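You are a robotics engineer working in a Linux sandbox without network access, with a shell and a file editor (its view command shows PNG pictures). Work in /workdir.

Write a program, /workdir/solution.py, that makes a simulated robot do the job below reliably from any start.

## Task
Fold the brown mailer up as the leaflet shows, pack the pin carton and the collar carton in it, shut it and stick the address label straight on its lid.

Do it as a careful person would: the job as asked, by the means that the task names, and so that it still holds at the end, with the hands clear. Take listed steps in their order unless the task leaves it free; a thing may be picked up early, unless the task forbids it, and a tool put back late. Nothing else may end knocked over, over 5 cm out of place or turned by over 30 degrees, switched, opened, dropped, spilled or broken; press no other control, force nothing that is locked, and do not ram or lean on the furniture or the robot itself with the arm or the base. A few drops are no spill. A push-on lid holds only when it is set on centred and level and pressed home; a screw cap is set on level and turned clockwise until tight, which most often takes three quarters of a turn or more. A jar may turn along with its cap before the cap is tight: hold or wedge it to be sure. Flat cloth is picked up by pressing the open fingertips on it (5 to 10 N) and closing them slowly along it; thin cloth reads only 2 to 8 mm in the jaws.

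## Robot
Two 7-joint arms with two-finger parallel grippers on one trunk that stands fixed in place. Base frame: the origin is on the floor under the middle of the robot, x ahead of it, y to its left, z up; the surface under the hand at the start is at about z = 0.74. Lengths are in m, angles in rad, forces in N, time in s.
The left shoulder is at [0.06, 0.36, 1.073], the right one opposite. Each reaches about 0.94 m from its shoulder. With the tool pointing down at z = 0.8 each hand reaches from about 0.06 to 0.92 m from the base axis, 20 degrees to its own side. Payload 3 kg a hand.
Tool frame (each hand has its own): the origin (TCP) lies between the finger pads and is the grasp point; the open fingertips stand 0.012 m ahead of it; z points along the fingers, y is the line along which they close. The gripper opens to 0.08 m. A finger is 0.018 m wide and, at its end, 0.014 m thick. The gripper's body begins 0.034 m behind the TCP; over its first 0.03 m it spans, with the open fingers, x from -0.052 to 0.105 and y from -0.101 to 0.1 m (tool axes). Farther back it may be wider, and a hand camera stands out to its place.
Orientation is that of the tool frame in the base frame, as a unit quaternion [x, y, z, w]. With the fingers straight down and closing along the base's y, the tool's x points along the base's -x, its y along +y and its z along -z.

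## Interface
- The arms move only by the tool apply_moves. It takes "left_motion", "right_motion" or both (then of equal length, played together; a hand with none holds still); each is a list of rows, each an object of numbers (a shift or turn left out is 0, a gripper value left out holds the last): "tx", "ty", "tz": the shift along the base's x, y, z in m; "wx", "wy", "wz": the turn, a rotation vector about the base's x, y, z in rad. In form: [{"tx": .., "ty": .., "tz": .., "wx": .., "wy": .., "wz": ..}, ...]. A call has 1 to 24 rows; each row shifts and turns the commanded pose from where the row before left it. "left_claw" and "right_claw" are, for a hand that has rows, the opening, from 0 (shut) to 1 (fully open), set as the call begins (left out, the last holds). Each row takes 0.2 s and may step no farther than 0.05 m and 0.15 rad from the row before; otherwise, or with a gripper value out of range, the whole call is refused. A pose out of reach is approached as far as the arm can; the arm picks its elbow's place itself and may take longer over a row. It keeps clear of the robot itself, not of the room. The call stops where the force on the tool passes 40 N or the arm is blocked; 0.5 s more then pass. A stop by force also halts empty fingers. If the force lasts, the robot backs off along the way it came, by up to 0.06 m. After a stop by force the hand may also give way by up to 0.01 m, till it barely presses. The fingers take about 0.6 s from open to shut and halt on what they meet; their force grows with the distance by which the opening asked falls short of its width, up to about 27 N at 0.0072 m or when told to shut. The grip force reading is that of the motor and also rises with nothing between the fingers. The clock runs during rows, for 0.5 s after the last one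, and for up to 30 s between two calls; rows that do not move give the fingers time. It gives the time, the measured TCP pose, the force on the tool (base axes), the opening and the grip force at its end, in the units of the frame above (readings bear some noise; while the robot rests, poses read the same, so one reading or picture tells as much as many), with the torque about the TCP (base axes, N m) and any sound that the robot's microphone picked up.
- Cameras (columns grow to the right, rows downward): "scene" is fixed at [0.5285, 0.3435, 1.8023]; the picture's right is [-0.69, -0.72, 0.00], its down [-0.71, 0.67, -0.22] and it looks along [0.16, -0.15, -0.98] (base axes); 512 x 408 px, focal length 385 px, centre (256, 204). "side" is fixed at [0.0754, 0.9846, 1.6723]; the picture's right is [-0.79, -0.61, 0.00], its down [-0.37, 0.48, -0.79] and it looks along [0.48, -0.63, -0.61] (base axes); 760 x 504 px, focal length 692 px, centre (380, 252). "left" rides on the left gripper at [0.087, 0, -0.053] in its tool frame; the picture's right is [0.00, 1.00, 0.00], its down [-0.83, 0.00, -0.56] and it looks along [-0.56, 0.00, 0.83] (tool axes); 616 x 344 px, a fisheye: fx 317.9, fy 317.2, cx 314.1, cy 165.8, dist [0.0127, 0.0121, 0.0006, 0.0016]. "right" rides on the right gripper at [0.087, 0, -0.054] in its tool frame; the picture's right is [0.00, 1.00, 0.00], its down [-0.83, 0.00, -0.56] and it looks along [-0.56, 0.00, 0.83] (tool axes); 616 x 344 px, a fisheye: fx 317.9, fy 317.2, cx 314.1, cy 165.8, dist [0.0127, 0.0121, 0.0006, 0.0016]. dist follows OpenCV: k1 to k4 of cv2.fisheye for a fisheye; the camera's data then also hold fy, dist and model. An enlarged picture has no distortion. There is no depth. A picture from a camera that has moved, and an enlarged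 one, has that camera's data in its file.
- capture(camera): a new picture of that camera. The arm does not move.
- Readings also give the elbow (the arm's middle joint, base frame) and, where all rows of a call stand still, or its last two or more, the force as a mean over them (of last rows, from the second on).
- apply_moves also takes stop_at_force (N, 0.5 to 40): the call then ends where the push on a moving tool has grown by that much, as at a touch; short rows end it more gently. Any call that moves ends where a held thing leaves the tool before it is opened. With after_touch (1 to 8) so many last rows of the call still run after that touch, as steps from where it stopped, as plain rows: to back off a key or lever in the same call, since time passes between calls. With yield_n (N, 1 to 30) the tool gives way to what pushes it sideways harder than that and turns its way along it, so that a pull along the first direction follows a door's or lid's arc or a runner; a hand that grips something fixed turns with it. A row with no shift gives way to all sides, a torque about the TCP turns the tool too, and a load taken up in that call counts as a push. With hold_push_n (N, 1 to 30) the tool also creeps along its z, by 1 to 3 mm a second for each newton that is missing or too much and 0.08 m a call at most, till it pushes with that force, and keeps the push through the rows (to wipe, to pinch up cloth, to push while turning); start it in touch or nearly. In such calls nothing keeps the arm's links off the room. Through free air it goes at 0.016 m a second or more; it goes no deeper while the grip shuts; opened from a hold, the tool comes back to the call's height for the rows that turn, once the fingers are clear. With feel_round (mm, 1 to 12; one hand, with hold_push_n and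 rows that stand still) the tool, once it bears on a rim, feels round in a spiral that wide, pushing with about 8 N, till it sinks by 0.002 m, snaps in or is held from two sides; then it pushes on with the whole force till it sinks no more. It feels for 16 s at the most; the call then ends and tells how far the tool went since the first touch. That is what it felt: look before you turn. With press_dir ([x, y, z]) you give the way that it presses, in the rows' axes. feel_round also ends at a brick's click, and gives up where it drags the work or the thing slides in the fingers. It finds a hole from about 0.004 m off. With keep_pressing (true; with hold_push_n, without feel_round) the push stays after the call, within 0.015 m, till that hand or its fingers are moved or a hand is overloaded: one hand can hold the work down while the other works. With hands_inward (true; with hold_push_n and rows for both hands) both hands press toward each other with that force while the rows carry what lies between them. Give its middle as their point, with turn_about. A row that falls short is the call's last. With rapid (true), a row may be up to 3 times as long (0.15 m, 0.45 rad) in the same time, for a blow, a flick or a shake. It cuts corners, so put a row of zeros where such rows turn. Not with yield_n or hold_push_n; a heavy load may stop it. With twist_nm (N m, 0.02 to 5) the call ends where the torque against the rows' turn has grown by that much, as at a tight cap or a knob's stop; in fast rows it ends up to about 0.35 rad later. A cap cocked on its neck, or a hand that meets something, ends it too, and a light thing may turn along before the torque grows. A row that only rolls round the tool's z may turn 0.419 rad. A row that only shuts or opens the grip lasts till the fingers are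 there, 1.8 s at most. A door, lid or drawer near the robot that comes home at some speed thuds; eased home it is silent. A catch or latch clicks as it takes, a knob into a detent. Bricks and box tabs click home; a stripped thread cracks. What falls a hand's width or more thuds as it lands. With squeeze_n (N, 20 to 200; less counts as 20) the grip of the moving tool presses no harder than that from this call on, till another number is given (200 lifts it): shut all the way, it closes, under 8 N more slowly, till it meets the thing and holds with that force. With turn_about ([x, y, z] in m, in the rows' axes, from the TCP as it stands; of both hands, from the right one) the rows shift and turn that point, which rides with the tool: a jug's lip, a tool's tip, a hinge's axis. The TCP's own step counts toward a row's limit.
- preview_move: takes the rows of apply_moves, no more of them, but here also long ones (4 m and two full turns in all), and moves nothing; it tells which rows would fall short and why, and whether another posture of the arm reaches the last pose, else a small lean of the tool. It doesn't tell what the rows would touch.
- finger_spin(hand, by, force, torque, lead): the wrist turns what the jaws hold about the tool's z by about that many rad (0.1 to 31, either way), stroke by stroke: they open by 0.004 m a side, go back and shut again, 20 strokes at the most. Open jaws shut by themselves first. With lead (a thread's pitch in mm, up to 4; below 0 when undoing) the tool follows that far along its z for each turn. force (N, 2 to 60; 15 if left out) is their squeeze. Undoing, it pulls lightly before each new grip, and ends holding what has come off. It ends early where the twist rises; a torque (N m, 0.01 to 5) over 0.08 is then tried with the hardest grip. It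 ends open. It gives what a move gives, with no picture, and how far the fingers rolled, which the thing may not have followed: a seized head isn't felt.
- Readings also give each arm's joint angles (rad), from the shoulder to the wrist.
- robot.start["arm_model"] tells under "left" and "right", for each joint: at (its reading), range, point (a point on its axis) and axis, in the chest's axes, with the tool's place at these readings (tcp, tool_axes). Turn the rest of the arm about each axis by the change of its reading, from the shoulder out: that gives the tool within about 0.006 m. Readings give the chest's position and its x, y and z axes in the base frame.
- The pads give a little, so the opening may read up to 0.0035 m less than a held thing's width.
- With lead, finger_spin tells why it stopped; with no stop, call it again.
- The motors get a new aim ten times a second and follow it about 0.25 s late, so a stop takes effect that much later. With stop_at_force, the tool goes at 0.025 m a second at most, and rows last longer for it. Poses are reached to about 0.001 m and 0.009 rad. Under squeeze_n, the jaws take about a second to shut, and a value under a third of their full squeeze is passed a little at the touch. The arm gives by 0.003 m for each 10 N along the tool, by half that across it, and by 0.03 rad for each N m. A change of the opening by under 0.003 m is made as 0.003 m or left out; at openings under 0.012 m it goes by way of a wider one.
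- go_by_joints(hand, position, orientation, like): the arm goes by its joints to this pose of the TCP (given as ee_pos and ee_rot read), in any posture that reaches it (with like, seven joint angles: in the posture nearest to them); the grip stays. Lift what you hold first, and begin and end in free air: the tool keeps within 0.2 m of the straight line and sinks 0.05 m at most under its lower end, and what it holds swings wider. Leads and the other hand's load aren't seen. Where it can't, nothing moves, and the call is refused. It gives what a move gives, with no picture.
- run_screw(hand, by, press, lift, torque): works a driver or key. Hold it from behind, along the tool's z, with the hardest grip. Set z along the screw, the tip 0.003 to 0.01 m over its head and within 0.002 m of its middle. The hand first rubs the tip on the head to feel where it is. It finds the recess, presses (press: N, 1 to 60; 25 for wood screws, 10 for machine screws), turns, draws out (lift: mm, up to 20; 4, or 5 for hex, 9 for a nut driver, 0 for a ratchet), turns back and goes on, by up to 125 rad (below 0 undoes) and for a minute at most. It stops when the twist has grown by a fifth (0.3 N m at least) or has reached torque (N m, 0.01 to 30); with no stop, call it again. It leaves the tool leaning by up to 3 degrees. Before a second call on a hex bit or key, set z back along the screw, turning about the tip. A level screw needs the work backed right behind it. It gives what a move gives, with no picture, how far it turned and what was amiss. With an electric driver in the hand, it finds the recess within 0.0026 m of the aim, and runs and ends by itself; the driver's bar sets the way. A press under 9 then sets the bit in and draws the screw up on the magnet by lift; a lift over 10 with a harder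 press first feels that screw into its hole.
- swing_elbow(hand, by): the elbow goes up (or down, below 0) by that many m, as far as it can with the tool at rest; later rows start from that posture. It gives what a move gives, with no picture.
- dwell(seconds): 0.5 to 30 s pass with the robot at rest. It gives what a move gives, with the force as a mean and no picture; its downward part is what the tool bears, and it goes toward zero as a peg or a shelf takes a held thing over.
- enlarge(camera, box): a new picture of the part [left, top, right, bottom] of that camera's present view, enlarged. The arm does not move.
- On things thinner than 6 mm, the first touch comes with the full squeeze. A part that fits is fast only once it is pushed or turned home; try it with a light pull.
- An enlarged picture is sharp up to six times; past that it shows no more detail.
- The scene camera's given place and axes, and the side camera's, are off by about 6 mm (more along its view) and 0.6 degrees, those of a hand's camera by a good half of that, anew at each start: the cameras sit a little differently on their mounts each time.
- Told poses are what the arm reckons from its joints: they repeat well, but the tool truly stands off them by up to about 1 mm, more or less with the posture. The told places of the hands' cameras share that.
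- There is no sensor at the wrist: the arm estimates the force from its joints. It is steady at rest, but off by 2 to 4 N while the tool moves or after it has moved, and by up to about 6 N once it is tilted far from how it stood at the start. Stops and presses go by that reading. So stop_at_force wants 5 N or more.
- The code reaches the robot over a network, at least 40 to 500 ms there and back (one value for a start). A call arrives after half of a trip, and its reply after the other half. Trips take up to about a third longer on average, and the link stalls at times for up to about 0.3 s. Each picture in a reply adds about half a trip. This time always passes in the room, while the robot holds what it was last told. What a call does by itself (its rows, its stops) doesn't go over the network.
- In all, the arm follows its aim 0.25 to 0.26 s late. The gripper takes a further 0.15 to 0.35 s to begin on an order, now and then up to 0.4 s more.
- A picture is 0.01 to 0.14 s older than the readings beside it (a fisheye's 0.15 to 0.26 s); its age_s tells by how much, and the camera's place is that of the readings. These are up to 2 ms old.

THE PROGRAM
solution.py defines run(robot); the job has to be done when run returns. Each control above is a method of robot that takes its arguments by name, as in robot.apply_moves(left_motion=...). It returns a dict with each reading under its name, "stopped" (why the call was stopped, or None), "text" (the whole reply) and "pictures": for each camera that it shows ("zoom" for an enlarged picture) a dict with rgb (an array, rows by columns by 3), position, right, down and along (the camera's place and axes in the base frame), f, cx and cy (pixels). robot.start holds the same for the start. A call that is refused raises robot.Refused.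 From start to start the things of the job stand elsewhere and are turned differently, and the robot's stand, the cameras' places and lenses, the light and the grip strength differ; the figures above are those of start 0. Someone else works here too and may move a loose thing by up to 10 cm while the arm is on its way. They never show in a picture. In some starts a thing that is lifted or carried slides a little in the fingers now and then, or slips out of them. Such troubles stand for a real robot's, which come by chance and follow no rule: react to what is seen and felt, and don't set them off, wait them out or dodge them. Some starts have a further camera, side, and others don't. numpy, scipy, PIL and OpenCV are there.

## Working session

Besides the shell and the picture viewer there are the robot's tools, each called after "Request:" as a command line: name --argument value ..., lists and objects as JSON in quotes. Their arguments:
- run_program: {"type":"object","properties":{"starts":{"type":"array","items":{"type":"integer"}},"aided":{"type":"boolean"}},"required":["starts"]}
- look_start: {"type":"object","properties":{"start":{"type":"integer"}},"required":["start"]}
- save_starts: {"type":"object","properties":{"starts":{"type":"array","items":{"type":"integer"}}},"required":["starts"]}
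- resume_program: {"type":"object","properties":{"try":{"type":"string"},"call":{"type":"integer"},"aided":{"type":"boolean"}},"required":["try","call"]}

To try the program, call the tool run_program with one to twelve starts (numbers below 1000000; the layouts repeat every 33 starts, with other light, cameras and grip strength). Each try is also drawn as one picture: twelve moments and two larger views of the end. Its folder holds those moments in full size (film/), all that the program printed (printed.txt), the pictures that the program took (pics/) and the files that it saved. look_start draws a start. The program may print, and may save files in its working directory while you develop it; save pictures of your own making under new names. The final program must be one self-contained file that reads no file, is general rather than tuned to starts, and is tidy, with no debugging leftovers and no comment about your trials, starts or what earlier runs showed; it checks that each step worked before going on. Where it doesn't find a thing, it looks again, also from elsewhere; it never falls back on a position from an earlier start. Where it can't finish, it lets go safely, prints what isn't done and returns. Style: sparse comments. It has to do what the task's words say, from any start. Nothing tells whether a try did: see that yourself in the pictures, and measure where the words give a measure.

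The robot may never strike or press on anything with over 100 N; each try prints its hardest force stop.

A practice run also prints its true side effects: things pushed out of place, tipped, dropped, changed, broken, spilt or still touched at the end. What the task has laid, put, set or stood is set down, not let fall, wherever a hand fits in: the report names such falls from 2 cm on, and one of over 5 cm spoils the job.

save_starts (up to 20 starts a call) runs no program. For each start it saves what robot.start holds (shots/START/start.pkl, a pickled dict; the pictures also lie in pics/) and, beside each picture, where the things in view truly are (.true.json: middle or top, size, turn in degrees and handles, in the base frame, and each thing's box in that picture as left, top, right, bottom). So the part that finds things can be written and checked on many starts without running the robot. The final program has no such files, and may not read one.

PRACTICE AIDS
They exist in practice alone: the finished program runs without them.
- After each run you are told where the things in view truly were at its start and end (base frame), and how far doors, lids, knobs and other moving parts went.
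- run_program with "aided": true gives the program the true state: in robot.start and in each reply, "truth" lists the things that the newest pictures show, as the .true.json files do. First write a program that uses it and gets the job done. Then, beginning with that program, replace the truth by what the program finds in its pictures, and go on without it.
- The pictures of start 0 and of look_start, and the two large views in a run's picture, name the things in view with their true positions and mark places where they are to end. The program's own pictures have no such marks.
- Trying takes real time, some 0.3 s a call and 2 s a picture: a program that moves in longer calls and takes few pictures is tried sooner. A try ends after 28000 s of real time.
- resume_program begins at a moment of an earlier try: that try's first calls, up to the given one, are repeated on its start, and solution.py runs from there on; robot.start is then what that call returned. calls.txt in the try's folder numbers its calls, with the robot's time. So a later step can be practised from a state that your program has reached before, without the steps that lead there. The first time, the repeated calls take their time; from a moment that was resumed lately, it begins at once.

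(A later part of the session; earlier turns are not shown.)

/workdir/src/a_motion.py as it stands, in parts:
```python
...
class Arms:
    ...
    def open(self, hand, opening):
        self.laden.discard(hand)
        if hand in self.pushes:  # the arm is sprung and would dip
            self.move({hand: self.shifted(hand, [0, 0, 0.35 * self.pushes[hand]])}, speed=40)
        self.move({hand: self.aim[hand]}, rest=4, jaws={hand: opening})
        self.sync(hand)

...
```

Request:
run_program --starts '[99,100,102,103,104,109,110,113,114,117,118,124]'

```text
start 99: the program ran to its end; ended at 1667 s after 709 calls; force stops 0; side effects: none; picture: runs/068_start99/film.png
truly, at the start (base frame, m): brown mailer middle [0.655, 0.072, 0.741], turned -52.0 degrees; pin carton middle [0.814, 0.398, 0.75], turned -130.0 degrees; brown mailer inside top [0.658, 0.075, 0.743], turned -52.0 degrees; collar carton middle [0.764, 0.516, 0.749], turned 116.0 degrees; address label middle [0.631, -0.193, 0.815], turned -97.0 degrees; brown mailer front wall middle [0.589, 0.022, 0.741], turned to 0.0 degrees (shut 90.0, open 0.0); brown mailer right front ear middle [0.656, -0.063, 0.741], turned to -0.0 degrees (shut 90.0, open 0.0); brown mailer left front ear middle [0.524, 0.107, 0.741], turned to -0.0 degrees (shut 90.0, open 0.0); label feeder middle [0.676, -0.198, 0.777], turned -97.0 degrees; brown mailer left inner wall middle [0.539, 0.222, 0.741], turned to -0.0 degrees (shut 90.0, open 0.0); brown mailer left wall top middle [0.56, 0.195, 0.741], turned to -0.0 degrees (shut 90.0, open 0.0); brown mailer right outer wall middle [0.728, -0.022, 0.741], turned to -0.0 degrees (shut 90.0, open 0.0); brown mailer left outer wall middle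 [0.581, 0.167, 0.741], turned to -0.0 degrees (shut 90.0, open 0.0); brown mailer left back ear middle [0.653, 0.207, 0.741], turned to 0.0 degrees (shut 90.0, open 0.0); brown mailer right wall top middle [0.75, -0.05, 0.741], turned to -0.0 degrees (shut 90.0, open 0.0); brown mailer right inner wall middle [0.771, -0.077, 0.741], turned to -0.0 degrees (shut 90.0, open 0.0)
truly, at the end (base frame, m): brown mailer middle [0.574, 0.211, 0.741], turned -92.0 degrees; pin carton middle [0.58, 0.238, 0.753], turned -4.0 degrees; brown mailer inside top [0.578, 0.211, 0.743], turned -92.0 degrees; collar carton middle [0.577, 0.183, 0.752], turned 178.0 degrees; address label middle [0.576, 0.193, 0.804], turned -92.0 degrees; brown mailer left wall top middle [0.578, 0.296, 0.804], turned to 91.7 degrees (shut 90.0, open 0.0)
truly, parts that move: brown mailer front wall turns from 90 (shut) to 0 (open) degrees: 0 at the start, 0 to 147.7 on the way, 89.2 at the end; brown mailer right front ear turns from 90 (shut) to 0 (open) degrees: -0 at the start, -30.1 to 150.8 on the way, 89.4 at the end; brown mailer left front ear turns from 90 (shut) to 0 (open) degrees: -0 at the start, -30.1 to 150.6 on the way, 89.4 at the end; brown mailer left inner wall turns from 90 (shut) to 0 (open) degrees: -0 at the start, -0 to 110 on the way, 87.6 at the end; brown mailer left wall top turns from 90 (shut) to 0 (open) degrees: -0 at the start, -1 to 98.2 on the way, 91.7 at the end; brown mailer right outer wall turns from 90 (shut) to 0 (open) degrees: -0 at the start, -0.1 to 90.4 on the way, 89.6 at the end; brown mailer left outer wall turns from 90 (shut) to 0 (open) degrees: -0 at the start, -1.8 to 90.4 on the way, 89.6 at the end; brown mailer left back ear turns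 from 90 (shut) to 0 (open) degrees: 0 at the start, -24.7 to 149.5 on the way, 89.5 at the end

start 100: the program ran to its end; ended at 1546 s after 686 calls; force stops 0; side effects: none; picture: runs/068_start100/film.png
truly, at the start (base frame, m): brown mailer middle [0.5, -0.035, 0.741], turned 119.0 degrees; pin carton middle [0.412, 0.279, 0.75], turned -164.0 degrees; brown mailer inside top [0.497, -0.037, 0.743], turned 119.0 degrees; collar carton middle [0.696, 0.303, 0.749], turned -18.0 degrees; address label middle [0.436, -0.372, 0.815], turned -86.0 degrees; brown mailer left back ear middle [0.481, -0.169, 0.741], turned to 0.0 degrees (shut 90.0, open 0.0); brown mailer left wall top middle [0.575, -0.171, 0.741], turned to -0.0 degrees (shut 90.0, open 0.0); brown mailer left outer wall middle [0.558, -0.14, 0.741], turned to -0.0 degrees (shut 90.0, open 0.0); brown mailer left inner wall middle [0.592, -0.2, 0.741], turned to -0.0 degrees (shut 90.0, open 0.0); brown mailer left lid wing middle [0.405, -0.202, 0.741], turned to 0.0 degrees (shut 90.0, open 0.0); label feeder middle [0.481, -0.369, 0.777], turned -86.0 degrees; brown mailer back wall middle [0.428, -0.075, 0.741], turned to -0.0 degrees (shut 90.0, open 0.0); brown mailer left front ear middle [0.624, -0.09, 0.741], turned to -0.0 degrees (shut 90.0, open 0.0); brown mailer lid middle [0.356, -0.115, 0.741], turned to -0.0 degrees (shut 90.0, open 0.0); brown mailer front wall middle [0.573, 0.005, 0.741], turned to 0.0 degrees (shut 90.0, open 0.0); brown mailer right inner wall middle [0.409, 0.13, 0.741], turned to -0.0 degrees (shut 90.0, open 0.0)
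truly, at the end (base frame, m): brown mailer middle [0.563, 0.082, 0.741], turned -90.0 degrees; pin carton middle [0.568, 0.106, 0.753], turned 179.0 degrees; brown mailer inside top [0.567, 0.082, 0.743], turned -90.0 degrees; collar carton middle [0.566, 0.052, 0.752], turned 0.0 degrees; address label middle [0.564, 0.063, 0.804], turned -90.0 degrees; label feeder middle [0.481, -0.369, 0.777], turned -86.0 degrees
truly, parts that move: brown mailer left back ear turns from 90 (shut) to 0 (open) degrees: 0 at the start, -23.3 to 148.6 on the way, 89.5 at the end; brown mailer left wall top turns from 90 (shut) to 0 (open) degrees: -0 at the start, -0.6 to 98.6 on the way, 91.5 at the end; brown mailer left outer wall turns from 90 (shut) to 0 (open) degrees: -0 at the start, -0.8 to 90.4 on the way, 89.6 at the end; brown mailer left inner wall turns from 90 (shut) to 0 (open) degrees: -0 at the start, -0 to 109.4 on the way, 87.8 at the end; brown mailer left lid wing turns from 90 (shut) to 0 (open) degrees: 0 at the start, 0 to 158.9 on the way, 93 at the end; brown mailer back wall turns from 90 (shut) to 0 (open) degrees: -0 at the start, -0.1 to 146.4 on the way, 91.2 at the end; brown mailer left front ear turns from 90 (shut) to 0 (open) degrees: -0 at the start, -54.3 to 151.2 on the way, 89.4 at the end; brown mailer lid turns from 90 (shut) to 0 (open) degrees: -0 at the start, -1.3 to 91.5 on the way, 91.5 at the end
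While trying to pack the pin carton: the fingers missed the pin carton.

start 102: the program ran to its end; ended at 1472 s after 639 calls; force stops 0; side effects: none; picture: runs/068_start102/film.png
truly, at the start (base frame, m): brown mailer middle [0.609, 0.137, 0.741], turned -115.0 degrees; pin carton middle [0.682, 0.469, 0.75], turned -78.0 degrees; brown mailer inside top [0.613, 0.135, 0.743], turned -115.0 degrees; collar carton middle [0.784, 0.421, 0.749], turned 118.0 degrees; address label middle [0.71, -0.268, 0.815], turned -66.0 degrees; brown mailer right back ear middle [0.637, 0.005, 0.741], turned to 0.0 degrees (shut 90.0, open 0.0); brown mailer right lid wing middle [0.716, -0.023, 0.741], turned to 0.0 degrees (shut 90.0, open 0.0); brown mailer right wall top middle [0.543, -0.004, 0.741], turned to -0.0 degrees (shut 90.0, open 0.0); brown mailer right outer wall middle [0.558, 0.028, 0.741], turned to -0.0 degrees (shut 90.0, open 0.0); brown mailer right inner wall middle [0.529, -0.034, 0.741], turned to -0.0 degrees (shut 90.0, open 0.0); brown mailer back wall middle [0.684, 0.102, 0.741], turned to -0.0 degrees (shut 90.0, open 0.0); brown mailer lid middle [0.758, 0.067, 0.741], turned to -0.0 degrees (shut 90.0, open 0.0); brown mailer right front ear middle [0.49, 0.074, 0.741], turned to -0.0 degrees (shut 90.0, open 0.0); label feeder middle [0.751, -0.249, 0.777], turned -66.0 degrees; brown mailer tuck flap middle [0.828, 0.034, 0.741], turned to -0.0 degrees (shut 90.0, open 0.0); brown mailer front wall middle [0.534, 0.172, 0.741], turned to 0.0 degrees (shut 90.0, open 0.0)
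truly, at the end (base frame, m): brown mailer middle [0.563, 0.1, 0.741], turned -89.0 degrees; pin carton middle [0.567, 0.126, 0.753], turned 0.0 degrees; brown mailer inside top [0.567, 0.1, 0.743], turned -89.0 degrees; collar carton middle [0.567, 0.072, 0.752], turned -179.0 degrees; address label middle [0.565, 0.082, 0.804], turned -89.0 degrees
truly, parts that move: brown mailer right back ear turns from 90 (shut) to 0 (open) degrees: 0 at the start, -23.5 to 150.4 on the way, 89.5 at the end; brown mailer right lid wing turns from 90 (shut) to 0 (open) degrees: 0 at the start, 0 to 158.3 on the way, 92.7 at the end; brown mailer right wall top turns from 90 (shut) to 0 (open) degrees: -0 at the start, -0.3 to 96.4 on the way, 90.2 at the end; brown mailer right outer wall turns from 90 (shut) to 0 (open) degrees: -0 at the start, -0.1 to 90.4 on the way, 89.6 at the end; brown mailer right inner wall turns from 90 (shut) to 0 (open) degrees: -0 at the start, -0 to 111.2 on the way, 89.1 at the end; brown mailer back wall turns from 90 (shut) to 0 (open) degrees: -0 at the start, -0.1 to 146.5 on the way, 91.2 at the end; brown mailer lid turns from 90 (shut) to 0 (open) degrees: -0 at the start, -0 to 91.5 on the way, 91.5 at the end; brown mailer right front ear turns from 90 (shut) to 0 (open) degrees: -0 at the start, -35.6 to 152.4 on the way, 89.4 at the end

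start 103: the program ran to its end; ended at 1736 s after 700 calls; force stops 0; side effects: none; picture: runs/068_start103/film.png
truly, at the start (base frame, m): brown mailer middle [0.617, -0.047, 0.742], turned 149.0 degrees; pin carton middle [0.542, 0.286, 0.75], turned 29.0 degrees; brown mailer inside top [0.615, -0.05, 0.743], turned 149.0 degrees; collar carton middle [0.516, 0.394, 0.749], turned 51.0 degrees; address label middle [0.648, -0.369, 0.815], turned -87.0 degrees; label feeder middle [0.693, -0.367, 0.777], turned -87.0 degrees; brown mailer left lid wing middle [0.619, -0.239, 0.742], turned to 0.0 degrees (shut 90.0, open 0.0); brown mailer tuck flap middle [0.493, -0.255, 0.742], turned to -0.0 degrees (shut 90.0, open 0.0); brown mailer lid middle [0.533, -0.188, 0.742], turned to 0.0 degrees (shut 90.0, open 0.0); brown mailer left back ear middle [0.667, -0.172, 0.741], turned to 0.0 degrees (shut 90.0, open 0.0); brown mailer back wall middle [0.574, -0.118, 0.741], turned to 0.0 degrees (shut 90.0, open 0.0); brown mailer left outer wall middle [0.72, -0.108, 0.742], turned to -0.0 degrees (shut 90.0, open 0.0); brown mailer right lid wing middle [0.447, -0.137, 0.742], turned to -0.0 degrees (shut 90.0, open 0.0); brown mailer left wall top middle [0.75, -0.126, 0.742], turned to -0.0 degrees (shut 90.0, open 0.0); brown mailer left inner wall middle [0.779, -0.143, 0.742], turned to -0.0 degrees (shut 90.0, open 0.0); brown mailer right back ear middle [0.483, -0.062, 0.741], turned to 0.0 degrees (shut 90.0, open 0.0)
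truly, at the end (base frame, m): brown mailer middle [0.545, -0.003, 0.741], turned -88.0 degrees; pin carton middle [0.548, 0.024, 0.753], turned 1.0 degrees; brown mailer inside top [0.549, -0.003, 0.743], turned -88.0 degrees; collar carton middle [0.55, -0.032, 0.752], turned -178.0 degrees; address label middle [0.546, -0.018, 0.804], turned -88.0 degrees
truly, parts that move: brown mailer left lid wing turns from 90 (shut) to 0 (open) degrees: 0 at the start, -0.8 to 158.7 on the way, 93.3 at the end; brown mailer tuck flap turns from 90 (shut) to 0 (open) degrees: -0 at the start, -0 to 115.5 on the way, 88.1 at the end; brown mailer lid turns from 90 (shut) to 0 (open) degrees: 0 at the start, -5.2 to 91.5 on the way, 91.5 at the end; brown mailer left back ear turns from 90 (shut) to 0 (open) degrees: 0 at the start, -23.6 to 145.8 on the way, 89.5 at the end; brown mailer back wall turns from 90 (shut) to 0 (open) degrees: 0 at the start, -0.1 to 146.5 on the way, 91.2 at the end; brown mailer left outer wall turns from 90 (shut) to 0 (open) degrees: -0 at the start, -1.7 to 90.4 on the way, 89.6 at the end; brown mailer right lid wing turns from 90 (shut) to 0 (open) degrees: -0 at the start, -0 to 160.2 on the way, 93.9 at the end; brown mailer left wall top turns from 90 (shut) to 0 (open) degrees: -0 at the start, -0.5 to 98.1 on the way, 90.4 at the end
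While trying to set the collar carton aside: the left hand was stopped.
While trying to set the collar carton aside: the left hand was stopped.
While trying to pack the pin carton: the left hand was stopped.

start 104: the program ran to its end; ended at 1461 s after 699 calls; force stops 0; side effects: none; picture: runs/068_start104/film.png
truly, at the start (base frame, m): brown mailer middle [0.599, 0.022, 0.741], turned -107.0 degrees; pin carton middle [0.521, 0.267, 0.75], turned 110.0 degrees; brown mailer inside top [0.602, 0.021, 0.743], turned -107.0 degrees; collar carton middle [0.749, 0.346, 0.749], turned 139.0 degrees; address label middle [0.621, -0.2, 0.815], turned -124.0 degrees; label feeder middle [0.659, -0.224, 0.777], turned -124.0 degrees; brown mailer right back ear middle [0.646, -0.104, 0.741], turned to 0.0 degrees (shut 90.0, open 0.0); brown mailer left front ear middle [0.551, 0.149, 0.741], turned to -0.0 degrees (shut 90.0, open 0.0); brown mailer right lid wing middle [0.727, -0.121, 0.741], turned to 0.0 degrees (shut 90.0, open 0.0); brown mailer right wall top middle [0.554, -0.126, 0.741], turned to -0.0 degrees (shut 90.0, open 0.0); brown mailer right outer wall middle [0.564, -0.093, 0.741], turned to -0.0 degrees (shut 90.0, open 0.0); brown mailer right inner wall middle [0.545, -0.159, 0.741], turned to -0.0 degrees (shut 90.0, open 0.0); brown mailer left inner wall middle [0.653, 0.203, 0.741], turned to -0.0 degrees (shut 90.0, open 0.0); brown mailer left wall top middle [0.643, 0.171, 0.741], turned to -0.0 degrees (shut 90.0, open 0.0); brown mailer left outer wall middle [0.633, 0.137, 0.741], turned to -0.0 degrees (shut 90.0, open 0.0); brown mailer back wall middle [0.678, -0.002, 0.741], turned to -0.0 degrees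 (shut 90.0, open 0.0)
truly, at the end (base frame, m): brown mailer middle [0.527, 0.184, 0.741], turned -89.0 degrees; pin carton middle [0.53, 0.214, 0.753], turned 179.0 degrees; brown mailer inside top [0.531, 0.184, 0.743], turned -89.0 degrees; collar carton middle [0.531, 0.157, 0.752], turned -179.0 degrees; address label middle [0.527, 0.167, 0.804], turned -89.0 degrees; brown mailer left wall top middle [0.525, 0.269, 0.804], turned to 91.9 degrees (shut 90.0, open 0.0)
truly, parts that move: brown mailer right back ear turns from 90 (shut) to 0 (open) degrees: 0 at the start, -22.1 to 150.9 on the way, 89.5 at the end; brown mailer left front ear turns from 90 (shut) to 0 (open) degrees: -0 at the start, -49.7 to 148.9 on the way, 89.4 at the end; brown mailer right lid wing turns from 90 (shut) to 0 (open) degrees: 0 at the start, -0.2 to 159.4 on the way, 92.6 at the end; brown mailer right wall top turns from 90 (shut) to 0 (open) degrees: -0 at the start, -0.5 to 94.8 on the way, 87.3 at the end; brown mailer right outer wall turns from 90 (shut) to 0 (open) degrees: -0 at the start, -0.1 to 90.4 on the way, 89.6 at the end; brown mailer right inner wall turns from 90 (shut) to 0 (open) degrees: -0 at the start, -0 to 110.7 on the way, 92 at the end; brown mailer left inner wall turns from 90 (shut) to 0 (open) degrees: -0 at the start, -0 to 109.8 on the way, 87.4 at the end; brown mailer left wall top turns from 90 (shut) to 0 (open) degrees: -0 at the start, -0.1 to 98.1 on the way, 91.9 at the end

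start 109: the program ran to its end; ended at 1648 s after 691 calls; force stops 0; side effects: none; picture: runs/068_start109/film.png
truly, at the start (base frame, m): brown mailer middle [0.641, 0.169, 0.741], turned 151.0 degrees; pin carton middle [0.637, 0.461, 0.75], turned 51.0 degrees; brown mailer inside top [0.639, 0.165, 0.743], turned 151.0 degrees; collar carton middle [0.741, 0.361, 0.749], turned 44.0 degrees; address label middle [0.606, -0.232, 0.815], turned -91.0 degrees; brown mailer tuck flap middle [0.523, -0.042, 0.741], turned to -0.0 degrees (shut 90.0, open 0.0); brown mailer lid middle [0.561, 0.025, 0.741], turned to -0.0 degrees (shut 90.0, open 0.0); brown mailer left lid wing middle [0.648, -0.024, 0.741], turned to 0.0 degrees (shut 90.0, open 0.0); label feeder middle [0.651, -0.232, 0.777], turned -91.0 degrees; brown mailer right lid wing middle [0.474, 0.074, 0.741], turned to 0.0 degrees (shut 90.0, open 0.0); brown mailer right inner wall middle [0.477, 0.261, 0.741], turned to -0.0 degrees (shut 90.0, open 0.0); brown mailer back wall middle [0.601, 0.096, 0.741], turned to -0.0 degrees (shut 90.0, open 0.0); brown mailer right wall top middle [0.506, 0.245, 0.741], turned to -0.0 degrees (shut 90.0, open 0.0); brown mailer left back ear middle [0.695, 0.045, 0.741], turned to 0.0 degrees (shut 90.0, open 0.0); brown mailer right front ear middle [0.588, 0.292, 0.741], turned to -0.0 degrees (shut 90.0, open 0.0); brown mailer right back ear middle [0.508, 0.15, 0.741], turned to 0.0 degrees (shut 90.0, open 0.0)
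truly, at the end (base frame, m): brown mailer middle [0.565, 0.167, 0.741], turned -94.0 degrees; collar carton middle [0.566, 0.138, 0.752], turned 174.0 degrees; address label middle [0.563, 0.15, 0.804], turned -94.0 degrees
truly, parts that move: brown mailer tuck flap turns from 90 (shut) to 0 (open) degrees: -0 at the start, -0 to 116.6 on the way, 88.1 at the end; brown mailer lid turns from 90 (shut) to 0 (open) degrees: -0 at the start, -4 to 91.5 on the way, 91.5 at the end; brown mailer left lid wing turns from 90 (shut) to 0 (open) degrees: 0 at the start, -1 to 158.3 on the way, 93 at the end; brown mailer right lid wing turns from 90 (shut) to 0 (open) degrees: 0 at the start, 0 to 159.3 on the way, 93.4 at the end; brown mailer right inner wall turns from 90 (shut) to 0 (open) degrees: -0 at the start, -0 to 110.5 on the way, 89.2 at the end; brown mailer back wall turns from 90 (shut) to 0 (open) degrees: -0 at the start, -0.1 to 148.4 on the way, 91.2 at the end; brown mailer right wall top turns from 90 (shut) to 0 (open) degrees: -0 at the start, -0.7 to 97.5 on the way, 90.1 at the end; brown mailer left back ear turns from 90 (shut) to 0 (open) degrees: 0 at the start, -27.8 to 150.5 on the way, 89.5 at the end

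start 110: the program ran to its end; ended at 1773 s after 689 calls; force stops 0; side effects: none; picture: runs/068_start110/film.png
truly, at the start (base frame, m): brown mailer middle [0.62, 0.12, 0.741], turned -124.0 degrees; pin carton middle [0.6, 0.49, 0.75], turned 36.0 degrees; brown mailer inside top [0.623, 0.118, 0.743], turned -124.0 degrees; collar carton middle [0.768, 0.419, 0.749], turned 150.0 degrees; address label middle [0.78, -0.236, 0.815], turned -63.0 degrees; brown mailer right inner wall middle [0.515, -0.037, 0.741], turned to -0.0 degrees (shut 90.0, open 0.0); brown mailer right wall top middle [0.533, -0.009, 0.741], turned to -0.0 degrees (shut 90.0, open 0.0); brown mailer right front ear middle [0.492, 0.076, 0.741], turned to -0.0 degrees (shut 90.0, open 0.0); brown mailer right outer wall middle [0.553, 0.02, 0.741], turned to -0.0 degrees (shut 90.0, open 0.0); brown mailer left front ear middle [0.612, 0.255, 0.741], turned to -0.0 degrees (shut 90.0, open 0.0); brown mailer right back ear middle [0.627, -0.015, 0.741], turned to 0.0 degrees (shut 90.0, open 0.0); brown mailer front wall middle [0.551, 0.166, 0.741], turned to 0.0 degrees (shut 90.0, open 0.0); brown mailer right lid wing middle [0.7, -0.054, 0.741], turned to 0.0 degrees (shut 90.0, open 0.0); brown mailer left outer wall middle [0.686, 0.22, 0.741], turned to -0.0 degrees (shut 90.0, open 0.0); brown mailer left wall top middle [0.706, 0.249, 0.741], turned to -0.0 degrees (shut 90.0, open 0.0); brown mailer back wall middle [0.689, 0.074, 0.741], turned to -0.0 degrees (shut 90.0, open 0.0)
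truly, at the end (base frame, m): brown mailer middle [0.55, 0.036, 0.741], turned -94.0 degrees; pin carton middle [0.558, 0.06, 0.753], turned -5.0 degrees; brown mailer inside top [0.554, 0.035, 0.743], turned -94.0 degrees; collar carton middle [0.554, 0.007, 0.752], turned 175.0 degrees; address label middle [0.55, 0.018, 0.804], turned -94.0 degrees
truly, parts that move: brown mailer right inner wall turns from 90 (shut) to 0 (open) degrees: -0 at the start, -0 to 114.3 on the way, 87.3 at the end; brown mailer right wall top turns from 90 (shut) to 0 (open) degrees: -0 at the start, -0.2 to 97.9 on the way, 92.1 at the end; brown mailer right front ear turns from 90 (shut) to 0 (open) degrees: -0 at the start, -28 to 148.9 on the way, 89.4 at the end; brown mailer right outer wall turns from 90 (shut) to 0 (open) degrees: -0 at the start, -0.1 to 90.4 on the way, 89.6 at the end; brown mailer left front ear turns from 90 (shut) to 0 (open) degrees: -0 at the start, -28 to 148.4 on the way, 89.4 at the end; brown mailer right back ear turns from 90 (shut) to 0 (open) degrees: 0 at the start, -27.8 to 148.6 on the way, 89.5 at the end; brown mailer front wall turns from 90 (shut) to 0 (open) degrees: 0 at the start, 0 to 147.2 on the way, 89.2 at the end; brown mailer right lid wing turns from 90 (shut) to 0 (open) degrees: 0 at the start, 0 to 158.1 on the way, 92.7 at the end
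While trying to pack the collar carton: the left hand was stopped.

start 113: the program ran to its end; ended at 2047 s after 852 calls; force stops 1, the hardest at 40 N; side effects: none; picture: runs/068_start113/film.png
truly, at the start (base frame, m): brown mailer middle [0.603, 0.239, 0.741], turned -73.0 degrees; pin carton middle [0.76, 0.581, 0.75], turned 121.0 degrees; brown mailer inside top [0.607, 0.24, 0.743], turned -73.0 degrees; collar carton middle [0.644, 0.453, 0.749], turned -80.0 degrees; address label middle [0.634, -0.19, 0.815], turned -95.0 degrees; brown mailer left inner wall middle [0.549, 0.419, 0.741], turned to -0.0 degrees (shut 90.0, open 0.0); brown mailer left wall top middle [0.559, 0.387, 0.741], turned to -0.0 degrees (shut 90.0, open 0.0); brown mailer left front ear middle [0.494, 0.318, 0.741], turned to -0.0 degrees (shut 90.0, open 0.0); brown mailer left outer wall middle [0.569, 0.354, 0.741], turned to -0.0 degrees (shut 90.0, open 0.0); brown mailer left back ear middle [0.651, 0.365, 0.741], turned to 0.0 degrees (shut 90.0, open 0.0); brown mailer front wall middle [0.524, 0.215, 0.741], turned to 0.0 degrees (shut 90.0, open 0.0); brown mailer back wall middle [0.683, 0.263, 0.741], turned to -0.0 degrees (shut 90.0, open 0.0); brown mailer left lid wing middle [0.732, 0.382, 0.741], turned to 0.0 degrees (shut 90.0, open 0.0); brown mailer right front ear middle [0.556, 0.112, 0.741], turned to -0.0 degrees (shut 90.0, open 0.0); brown mailer lid middle [0.761, 0.286, 0.741], turned to -0.0 degrees (shut 90.0, open 0.0); brown mailer right outer wall middle [0.638, 0.124, 0.741], turned to -0.0 degrees (shut 90.0, open 0.0)
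truly, at the end (base frame, m): brown mailer middle [0.584, 0.201, 0.741], turned -90.0 degrees; pin carton middle [0.589, 0.228, 0.753], turned 178.0 degrees; brown mailer inside top [0.588, 0.201, 0.743], turned -90.0 degrees; collar carton middle [0.587, 0.172, 0.752], turned -1.0 degrees; address label middle [0.584, 0.184, 0.804], turned -91.0 degrees
truly, parts that move: brown mailer left inner wall turns from 90 (shut) to 0 (open) degrees: -0 at the start, -0 to 110.3 on the way, 89.1 at the end; brown mailer left wall top turns from 90 (shut) to 0 (open) degrees: -0 at the start, -0.2 to 98.5 on the way, 90.3 at the end; brown mailer left front ear turns from 90 (shut) to 0 (open) degrees: -0 at the start, -27.9 to 150.2 on the way, 89.4 at the end; brown mailer left outer wall turns from 90 (shut) to 0 (open) degrees: -0 at the start, -1.2 to 90.4 on the way, 89.6 at the end; brown mailer left back ear turns from 90 (shut) to 0 (open) degrees: 0 at the start, -25.6 to 148.9 on the way, 89.5 at the end; brown mailer front wall turns from 90 (shut) to 0 (open) degrees: 0 at the start, 0 to 147 on the way, 89.2 at the end; brown mailer back wall turns from 90 (shut) to 0 (open) degrees: -0 at the start, -0 to 147.3 on the way, 91.2 at the end; brown mailer left lid wing turns from 90 (shut) to 0 (open) degrees: 0 at the start, 0 to 160.8 on the way, 94.1 at the end

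start 114: the program ran to its end; ended at 1302 s after 626 calls; force stops 0; side effects: none; picture: runs/068_start114/film.png
truly, at the start (base frame, m): brown mailer middle [0.483, 0.077, 0.741], turned -62.0 degrees; pin carton middle [0.495, 0.376, 0.75], turned 21.0 degrees; brown mailer inside top [0.486, 0.079, 0.743], turned -62.0 degrees; collar carton middle [0.623, 0.403, 0.749], turned 180.0 degrees; address label middle [0.633, -0.24, 0.815], turned -76.0 degrees; brown mailer left inner wall middle [0.395, 0.244, 0.741], turned to -0.0 degrees (shut 90.0, open 0.0); brown mailer left back ear middle [0.505, 0.21, 0.741], turned to 0.0 degrees (shut 90.0, open 0.0); brown mailer left wall top middle [0.411, 0.214, 0.741], turned to -0.0 degrees (shut 90.0, open 0.0); brown mailer left lid wing middle [0.582, 0.242, 0.741], turned to 0.0 degrees (shut 90.0, open 0.0); brown mailer left outer wall middle [0.427, 0.183, 0.741], turned to -0.0 degrees (shut 90.0, open 0.0); brown mailer right outer wall middle [0.538, -0.03, 0.741], turned to -0.0 degrees (shut 90.0, open 0.0); brown mailer right wall top middle [0.554, -0.061, 0.741], turned to -0.0 degrees (shut 90.0, open 0.0); brown mailer right front ear middle [0.46, -0.056, 0.741], turned to -0.0 degrees (shut 90.0, open 0.0); brown mailer right inner wall middle [0.57, -0.091, 0.741], turned to -0.0 degrees (shut 90.0, open 0.0); brown mailer right back ear middle [0.605, 0.019, 0.741], turned to 0.0 degrees (shut 90.0, open 0.0); brown mailer front wall middle [0.409, 0.039, 0.741], turned to 0.0 degrees (shut 90.0, open 0.0)
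truly, at the end (base frame, m): brown mailer middle [0.542, 0.149, 0.741], turned -88.0 degrees; pin carton middle [0.544, 0.175, 0.753], turned 1.0 degrees; brown mailer inside top [0.546, 0.149, 0.743], turned -88.0 degrees; collar carton middle [0.546, 0.121, 0.752], turned -178.0 degrees; address label middle [0.544, 0.129, 0.804], turned -87.0 degrees
truly, parts that move: brown mailer left inner wall turns from 90 (shut) to 0 (open) degrees: -0 at the start, -0 to 110.7 on the way, 87.4 at the end; brown mailer left back ear turns from 90 (shut) to 0 (open) degrees: 0 at the start, -23.6 to 149.3 on the way, 89.5 at the end; brown mailer left wall top turns from 90 (shut) to 0 (open) degrees: -0 at the start, -0.1 to 98.3 on the way, 91.9 at the end; brown mailer left lid wing turns from 90 (shut) to 0 (open) degrees: 0 at the start, 0 to 162.7 on the way, 95.1 at the end; brown mailer left outer wall turns from 90 (shut) to 0 (open) degrees: -0 at the start, -1.3 to 90.4 on the way, 89.6 at the end; brown mailer right outer wall turns from 90 (shut) to 0 (open) degrees: -0 at the start, -0.1 to 90.4 on the way, 89.6 at the end; brown mailer right wall top turns from 90 (shut) to 0 (open) degrees: -0 at the start, -0.3 to 95.7 on the way, 91.4 at the end; brown mailer right front ear turns from 90 (shut) to 0 (open) degrees: -0 at the start, -41.5 to 148.6 on the way, 89.4 at the end
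While trying to set the collar carton aside: the fingers met the collar carton's top.

start 117: the program ran to its end; ended at 1406 s after 639 calls; force stops 0; side effects: none; picture: runs/068_start117/film.png
truly, at the start (base frame, m): brown mailer middle [0.581, -0.004, 0.741], turned -91.0 degrees; pin carton middle [0.771, 0.396, 0.75], turned -111.0 degrees; brown mailer inside top [0.585, -0.004, 0.743], turned -91.0 degrees; collar carton middle [0.664, 0.344, 0.749], turned -103.0 degrees; address label middle [0.662, -0.328, 0.815], turned -76.0 degrees; brown mailer right inner wall middle [0.578, -0.193, 0.741], turned to -0.0 degrees (shut 90.0, open 0.0); brown mailer right wall top middle [0.579, -0.159, 0.741], turned to -0.0 degrees (shut 90.0, open 0.0); brown mailer right outer wall middle [0.579, -0.124, 0.741], turned to -0.0 degrees (shut 90.0, open 0.0); label feeder middle [0.705, -0.317, 0.777], turned -76.0 degrees; brown mailer right back ear middle [0.661, -0.113, 0.741], turned to 0.0 degrees (shut 90.0, open 0.0); brown mailer right front ear middle [0.498, -0.11, 0.741], turned to -0.0 degrees (shut 90.0, open 0.0); brown mailer left inner wall middle [0.584, 0.185, 0.741], turned to -0.0 degrees (shut 90.0, open 0.0); brown mailer left wall top middle [0.584, 0.151, 0.741], turned to -0.0 degrees (shut 90.0, open 0.0); brown mailer right lid wing middle [0.744, -0.107, 0.741], turned to 0.0 degrees (shut 90.0, open 0.0); brown mailer back wall middle [0.664, -0.005, 0.741], turned to -0.0 degrees (shut 90.0, open 0.0); brown mailer front wall middle [0.499, -0.003, 0.741], turned to -0.0 degrees (shut 90.0, open 0.0)
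truly, at the end (base frame, m): brown mailer middle [0.564, 0.064, 0.741], turned -91.0 degrees; pin carton middle [0.57, 0.092, 0.753], turned -2.0 degrees; brown mailer inside top [0.568, 0.064, 0.743], turned -91.0 degrees; collar carton middle [0.568, 0.036, 0.752], turned -1.0 degrees; address label middle [0.565, 0.046, 0.804], turned -90.0 degrees
truly, parts that move: brown mailer right inner wall turns from 90 (shut) to 0 (open) degrees: -0 at the start, -0 to 111.6 on the way, 87.5 at the end; brown mailer right wall top turns from 90 (shut) to 0 (open) degrees: -0 at the start, -0.6 to 95.4 on the way, 91.8 at the end; brown mailer right outer wall turns from 90 (shut) to 0 (open) degrees: -0 at the start, -0.1 to 90.4 on the way, 89.6 at the end; brown mailer right back ear turns from 90 (shut) to 0 (open) degrees: 0 at the start, -23.1 to 147.4 on the way, 89.5 at the end; brown mailer right front ear turns from 90 (shut) to 0 (open) degrees: -0 at the start, -31.3 to 153 on the way, 89.4 at the end; brown mailer left inner wall turns from 90 (shut) to 0 (open) degrees: -0 at the start, -0 to 109 on the way, 87.2 at the end; brown mailer left wall top turns from 90 (shut) to 0 (open) degrees: -0 at the start, -0.5 to 98.1 on the way, 92.2 at the end; brown mailer right lid wing turns from 90 (shut) to 0 (open) degrees: 0 at the start, 0 to 156.7 on the way, 91.5 at the end

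start 118: the program ran to its end; ended at 1405 s after 675 calls; force stops 1, the hardest at 40 N; side effects: none; picture: runs/068_start118/film.png
truly, at the start (base frame, m): brown mailer middle [0.569, 0.085, 0.741], turned 167.0 degrees; pin carton middle [0.495, 0.419, 0.75], turned -113.0 degrees; brown mailer inside top [0.568, 0.081, 0.743], turned 167.0 degrees; collar carton middle [0.642, 0.264, 0.749], turned 175.0 degrees; address label middle [0.665, -0.298, 0.815], turned -72.0 degrees; brown mailer left lid wing middle [0.63, -0.097, 0.741], turned to 0.0 degrees (shut 90.0, open 0.0); brown mailer lid middle [0.533, -0.075, 0.741], turned to -0.0 degrees (shut 90.0, open 0.0); brown mailer left back ear middle [0.656, -0.018, 0.741], turned to 0.0 degrees (shut 90.0, open 0.0); brown mailer tuck flap middle [0.516, -0.151, 0.741], turned to -0.0 degrees (shut 90.0, open 0.0); label feeder middle [0.708, -0.284, 0.777], turned -72.0 degrees; brown mailer back wall middle [0.551, 0.004, 0.741], turned to -0.0 degrees (shut 90.0, open 0.0); brown mailer left outer wall middle [0.686, 0.059, 0.741], turned to -0.0 degrees (shut 90.0, open 0.0); brown mailer left wall top middle [0.72, 0.051, 0.741], turned to -0.0 degrees (shut 90.0, open 0.0); brown mailer right lid wing middle [0.435, -0.053, 0.741], turned to 0.0 degrees (shut 90.0, open 0.0); brown mailer left inner wall middle [0.753, 0.044, 0.741], turned to -0.0 degrees (shut 90.0, open 0.0); brown mailer right front ear middle [0.482, 0.189, 0.741], turned to -0.0 degrees (shut 90.0, open 0.0)
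truly, at the end (base frame, m): brown mailer middle [0.545, 0.078, 0.741], turned -88.0 degrees; pin carton middle [0.55, 0.106, 0.753], turned 2.0 degrees; brown mailer inside top [0.549, 0.079, 0.743], turned -88.0 degrees; collar carton middle [0.55, 0.05, 0.752], turned -178.0 degrees; address label middle [0.547, 0.063, 0.804], turned -88.0 degrees
truly, parts that move: brown mailer left lid wing turns from 90 (shut) to 0 (open) degrees: 0 at the start, 0 to 159.6 on the way, 92.9 at the end; brown mailer lid turns from 90 (shut) to 0 (open) degrees: -0 at the start, -0 to 91.5 on the way, 91.5 at the end; brown mailer left back ear turns from 90 (shut) to 0 (open) degrees: 0 at the start, -24.7 to 149.9 on the way, 89.5 at the end; brown mailer tuck flap turns from 90 (shut) to 0 (open) degrees: -0 at the start, -0 to 114.3 on the way, 88.1 at the end; brown mailer back wall turns from 90 (shut) to 0 (open) degrees: -0 at the start, -0 to 147 on the way, 91.2 at the end; brown mailer left outer wall turns from 90 (shut) to 0 (open) degrees: -0 at the start, -1.2 to 90.4 on the way, 89.6 at the end; brown mailer left wall top turns from 90 (shut) to 0 (open) degrees: -0 at the start, -0.8 to 98.3 on the way, 90.5 at the end; brown mailer right lid wing turns from 90 (shut) to 0 (open) degrees: 0 at the start, 0 to 158.9 on the way, 92.8 at the end

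start 124: the program ran to its end; ended at 1318 s after 615 calls; force stops 0; side effects: none; picture: runs/068_start124/film.png
truly, at the start (base frame, m): brown mailer middle [0.534, -0.007, 0.741], turned -75.0 degrees; pin carton middle [0.581, 0.301, 0.75], turned 58.0 degrees; brown mailer inside top [0.538, -0.005, 0.743], turned -75.0 degrees; collar carton middle [0.479, 0.336, 0.749], turned -125.0 degrees; address label middle [0.731, -0.239, 0.815], turned -102.0 degrees; brown mailer left inner wall middle [0.484, 0.175, 0.741], turned to -0.0 degrees (shut 90.0, open 0.0); brown mailer left wall top middle [0.493, 0.143, 0.741], turned to -0.0 degrees (shut 90.0, open 0.0); brown mailer right front ear middle [0.484, -0.132, 0.741], turned to -0.0 degrees (shut 90.0, open 0.0); brown mailer left back ear middle [0.584, 0.119, 0.741], turned to 0.0 degrees (shut 90.0, open 0.0); brown mailer right outer wall middle [0.566, -0.122, 0.741], turned to -0.0 degrees (shut 90.0, open 0.0); brown mailer right wall top middle [0.575, -0.156, 0.741], turned to -0.0 degrees (shut 90.0, open 0.0); brown mailer left outer wall middle [0.502, 0.109, 0.741], turned to -0.0 degrees (shut 90.0, open 0.0); brown mailer left lid wing middle [0.666, 0.134, 0.741], turned to 0.0 degrees (shut 90.0, open 0.0); brown mailer front wall middle [0.454, -0.029, 0.741], turned to 0.0 degrees (shut 90.0, open 0.0); brown mailer right inner wall middle [0.584, -0.189, 0.741], turned to -0.0 degrees (shut 90.0, open 0.0); brown mailer right back ear middle [0.641, -0.089, 0.741], turned to 0.0 degrees (shut 90.0, open 0.0)
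truly, at the end (base frame, m): brown mailer middle [0.528, 0.017, 0.741], turned -92.0 degrees; pin carton middle [0.533, 0.045, 0.753], turned 176.0 degrees; brown mailer inside top [0.532, 0.017, 0.743], turned -92.0 degrees; collar carton middle [0.53, -0.011, 0.752], turned -2.0 degrees; address label middle [0.528, 0.0, 0.804], turned -91.0 degrees
truly, parts that move: brown mailer left inner wall turns from 90 (shut) to 0 (open) degrees: -0 at the start, -0 to 111 on the way, 87.8 at the end; brown mailer left wall top turns from 90 (shut) to 0 (open) degrees: -0 at the start, -0.3 to 98.2 on the way, 91.5 at the end; brown mailer right front ear turns from 90 (shut) to 0 (open) degrees: -0 at the start, -49.4 to 153.5 on the way, 89.4 at the end; brown mailer left back ear turns from 90 (shut) to 0 (open) degrees: 0 at the start, -25.8 to 148.1 on the way, 89.5 at the end; brown mailer right outer wall turns from 90 (shut) to 0 (open) degrees: -0 at the start, -0.1 to 90.4 on the way, 89.6 at the end; brown mailer right wall top turns from 90 (shut) to 0 (open) degrees: -0 at the start, -0.4 to 96.1 on the way, 90.7 at the end; brown mailer left outer wall turns from 90 (shut) to 0 (open) degrees: -0 at the start, -1.6 to 90.4 on the way, 89.6 at the end; brown mailer left lid wing turns from 90 (shut) to 0 (open) degrees: 0 at the start, -0.1 to 159.6 on the way, 93.3 at the end
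```

View /workdir/runs/068_start109/film.png

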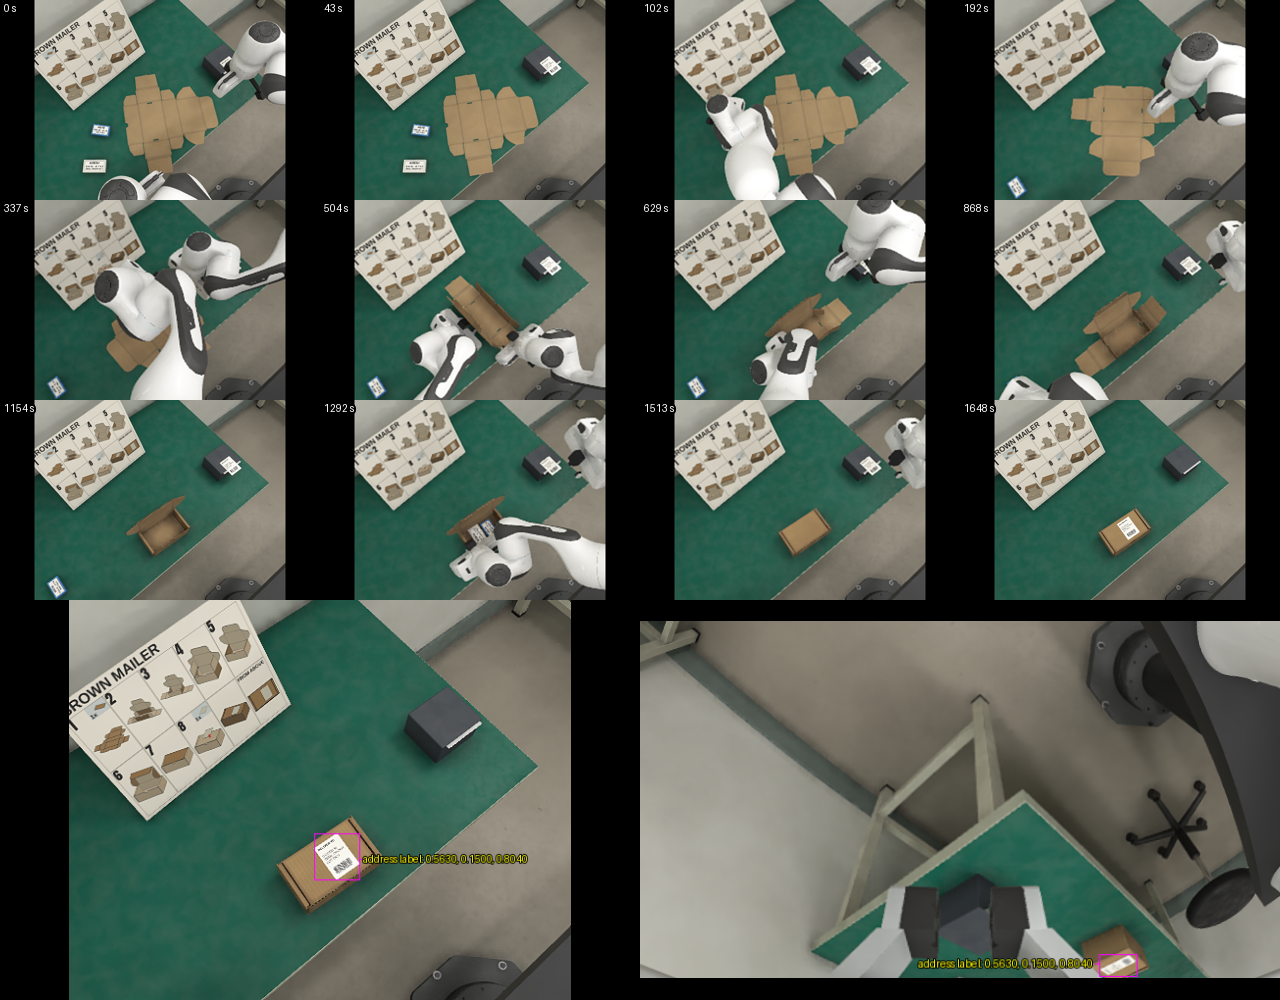

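```bash
cd /workdir; ls runs/068_start109 runs/068_start109/film; ls runs/068_start109/pics | grep png | tail -40; for d in runs/068_*; do echo "== $d"; cat $d/printed.txt; done
```

```text
runs/068_start109:
calls.txt
film
film.png
pics
printed.txt
solution.py

runs/068_start109/film:
00_0s.png
01_43s.png
02_102s.png
03_192s.png
04_337s.png
05_504s.png
06_629s.png
07_868s.png
08_1154s.png
09_1292s.png
10_1513s.png
11_1648s.png
563_left.png
567_left.png
570_left.png
579_left.png
583_zoom.png
584_left.png
585_right.png
589_zoom.png
590_right.png
614_zoom.png
615_left.png
616_right.png
620_zoom.png
621_left.png
645_zoom.png
646_left.png
647_right.png
650_zoom.png
651_right.png
662_zoom.png
663_left.png
664_right.png
667_zoom.png
668_right.png
685_zoom.png
686_left.png
687_right.png
691_scene.png
694_right.png
698_left.png
705_zoom.png
706_left.png
708_zoom.png
709_left.png
744_zoom.png
745_left.png
746_right.png
747_zoom.png
748_left.png
749_right.png
== runs/068_start100
While trying to pack the pin carton: the fingers missed the pin carton.
== runs/068_start102
== runs/068_start103
While trying to set the collar carton aside: the left hand was stopped.
While trying to set the collar carton aside: the left hand was stopped.
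While trying to pack the pin carton: the left hand was stopped.
== runs/068_start104
== runs/068_start109
== runs/068_start110
While trying to pack the collar carton: the left hand was stopped.
== runs/068_start113
== runs/068_start114
While trying to set the collar carton aside: the fingers met the collar carton's top.
== runs/068_start117
== runs/068_start118
== runs/068_start124
== runs/068_start99
```

```bash
cd /workdir && head -c 600 runs/068_start103/calls.txt; echo; for s in 100 103 110 113 114 118; do echo "== $s"; grep -n -i -E "left the tool|40 N|limit|thud|fell|blocked" runs/068_start$s/calls.txt | cut -c1-260 | head -12; done; cat dev/tile.py
```

```text
1 0.3 s capture
2 3.8 s go_by_joints
3 5.1 s apply_moves
4 8.3 s go_by_joints
5 8.8 s capture
6 9.5 s capture
7 13.6 s go_by_joints
8 16.0 s go_by_joints
9 17.5 s dwell
10 17.9 s enlarge
11 18.6 s capture
12 19.2 s capture
13 23.0 s go_by_joints
14 26.6 s go_by_joints
15 28.1 s dwell
16 28.5 s enlarge
17 29.1 s capture
18 29.7 s capture
19 34.8 s go_by_joints
20 38.7 s go_by_joints
21 40.1 s dwell
22 40.6 s capture
23 41.2 s capture
24 41.9 s capture
25 43.0 s capture
26 44.2 s capture
27 46.9 s go_by_joints
28 48.2 s go_by_joints
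29 48.6 s capture
30 52.5 s go_by_joints
31 52.9 s capture
32 5
== 100
== 103
== 110
== 113
== 114
== 118
import sys,glob
from PIL import Image, ImageDraw
# usage: tile.py cols width files...
cols=int(sys.argv[1]); w=int(sys.argv[2]); fs=sys.argv[3:]
ims=[Image.open(f).convert('RGB') for f in fs]
ims=[i.resize((w,int(i.height*w/i.width)),Image.LANCZOS) for i in ims]
h=max(i.height for i in ims)
W=Image.new('RGB',(w*cols,h*((len(ims)+cols-1)//cols)))
for k,(i,f) in enumerate(zip(ims,fs)):
    ImageDraw.Draw(i).text((3,3),f.split('/')[-1][:-4],fill=(255,255,0)); W.paste(i,((k%cols)*w,(k//cols)*h))
W.save('/workdir/dev/a.png')
```

```bash
cd /workdir && cat > dev/ends.py <<'EOF'
import sys, glob, os, json
from PIL import Image, ImageDraw
import numpy as np
runs = sorted(glob.glob(f'/workdir/runs/{sys.argv[1]}_*'))
W = Image.new('RGB', (6 * 260, ((len(runs) + 2) // 3) * 260))
for k, r in enumerate(runs):
    fs = sorted(glob.glob(r + '/pics/*.png'), key=lambda f: int(os.path.basename(f).split('_')[0]))
    zooms = [f for f in fs if f.endswith('zoom.png')]
    # the first close-up after the last solitary left picture that precedes the wings
    names = [os.path.basename(f)[:-4].split('_') for f in fs]
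    packed = None
    for i in range(1, len(fs) - 3):
        if names[i][1] == 'left' and names[i - 1][1] == 'left' and int(names[i][0]) - int(names[i - 1][0]) > 4 and names[i + 1][1] == 'zoom' and i < len(fs) - 25:
            packed = fs[i + 1]
    for j, f in enumerate((packed, zooms[-1])):
        if f is None: continue
        im = Image.open(f).convert('RGB'); w, h = im.size; c = int(min(w, h) * 0.26)
        im = im.crop((w // 2 - c, h // 2 - c, w // 2 + c, h // 2 + c)).resize((260, 260), Image.LANCZOS)
        ImageDraw.Draw(im).text((3, 3), r.split('_')[-1] + ' ' + os.path.basename(f)[:-4], fill=(255, 255, 0))
        W.paste(im, ((k % 3) * 520 + j * 260, (k // 3) * 260))
W.save('/workdir/dev/a.png')
EOF
python3 dev/ends.py 068
```

```text
(no output)
```

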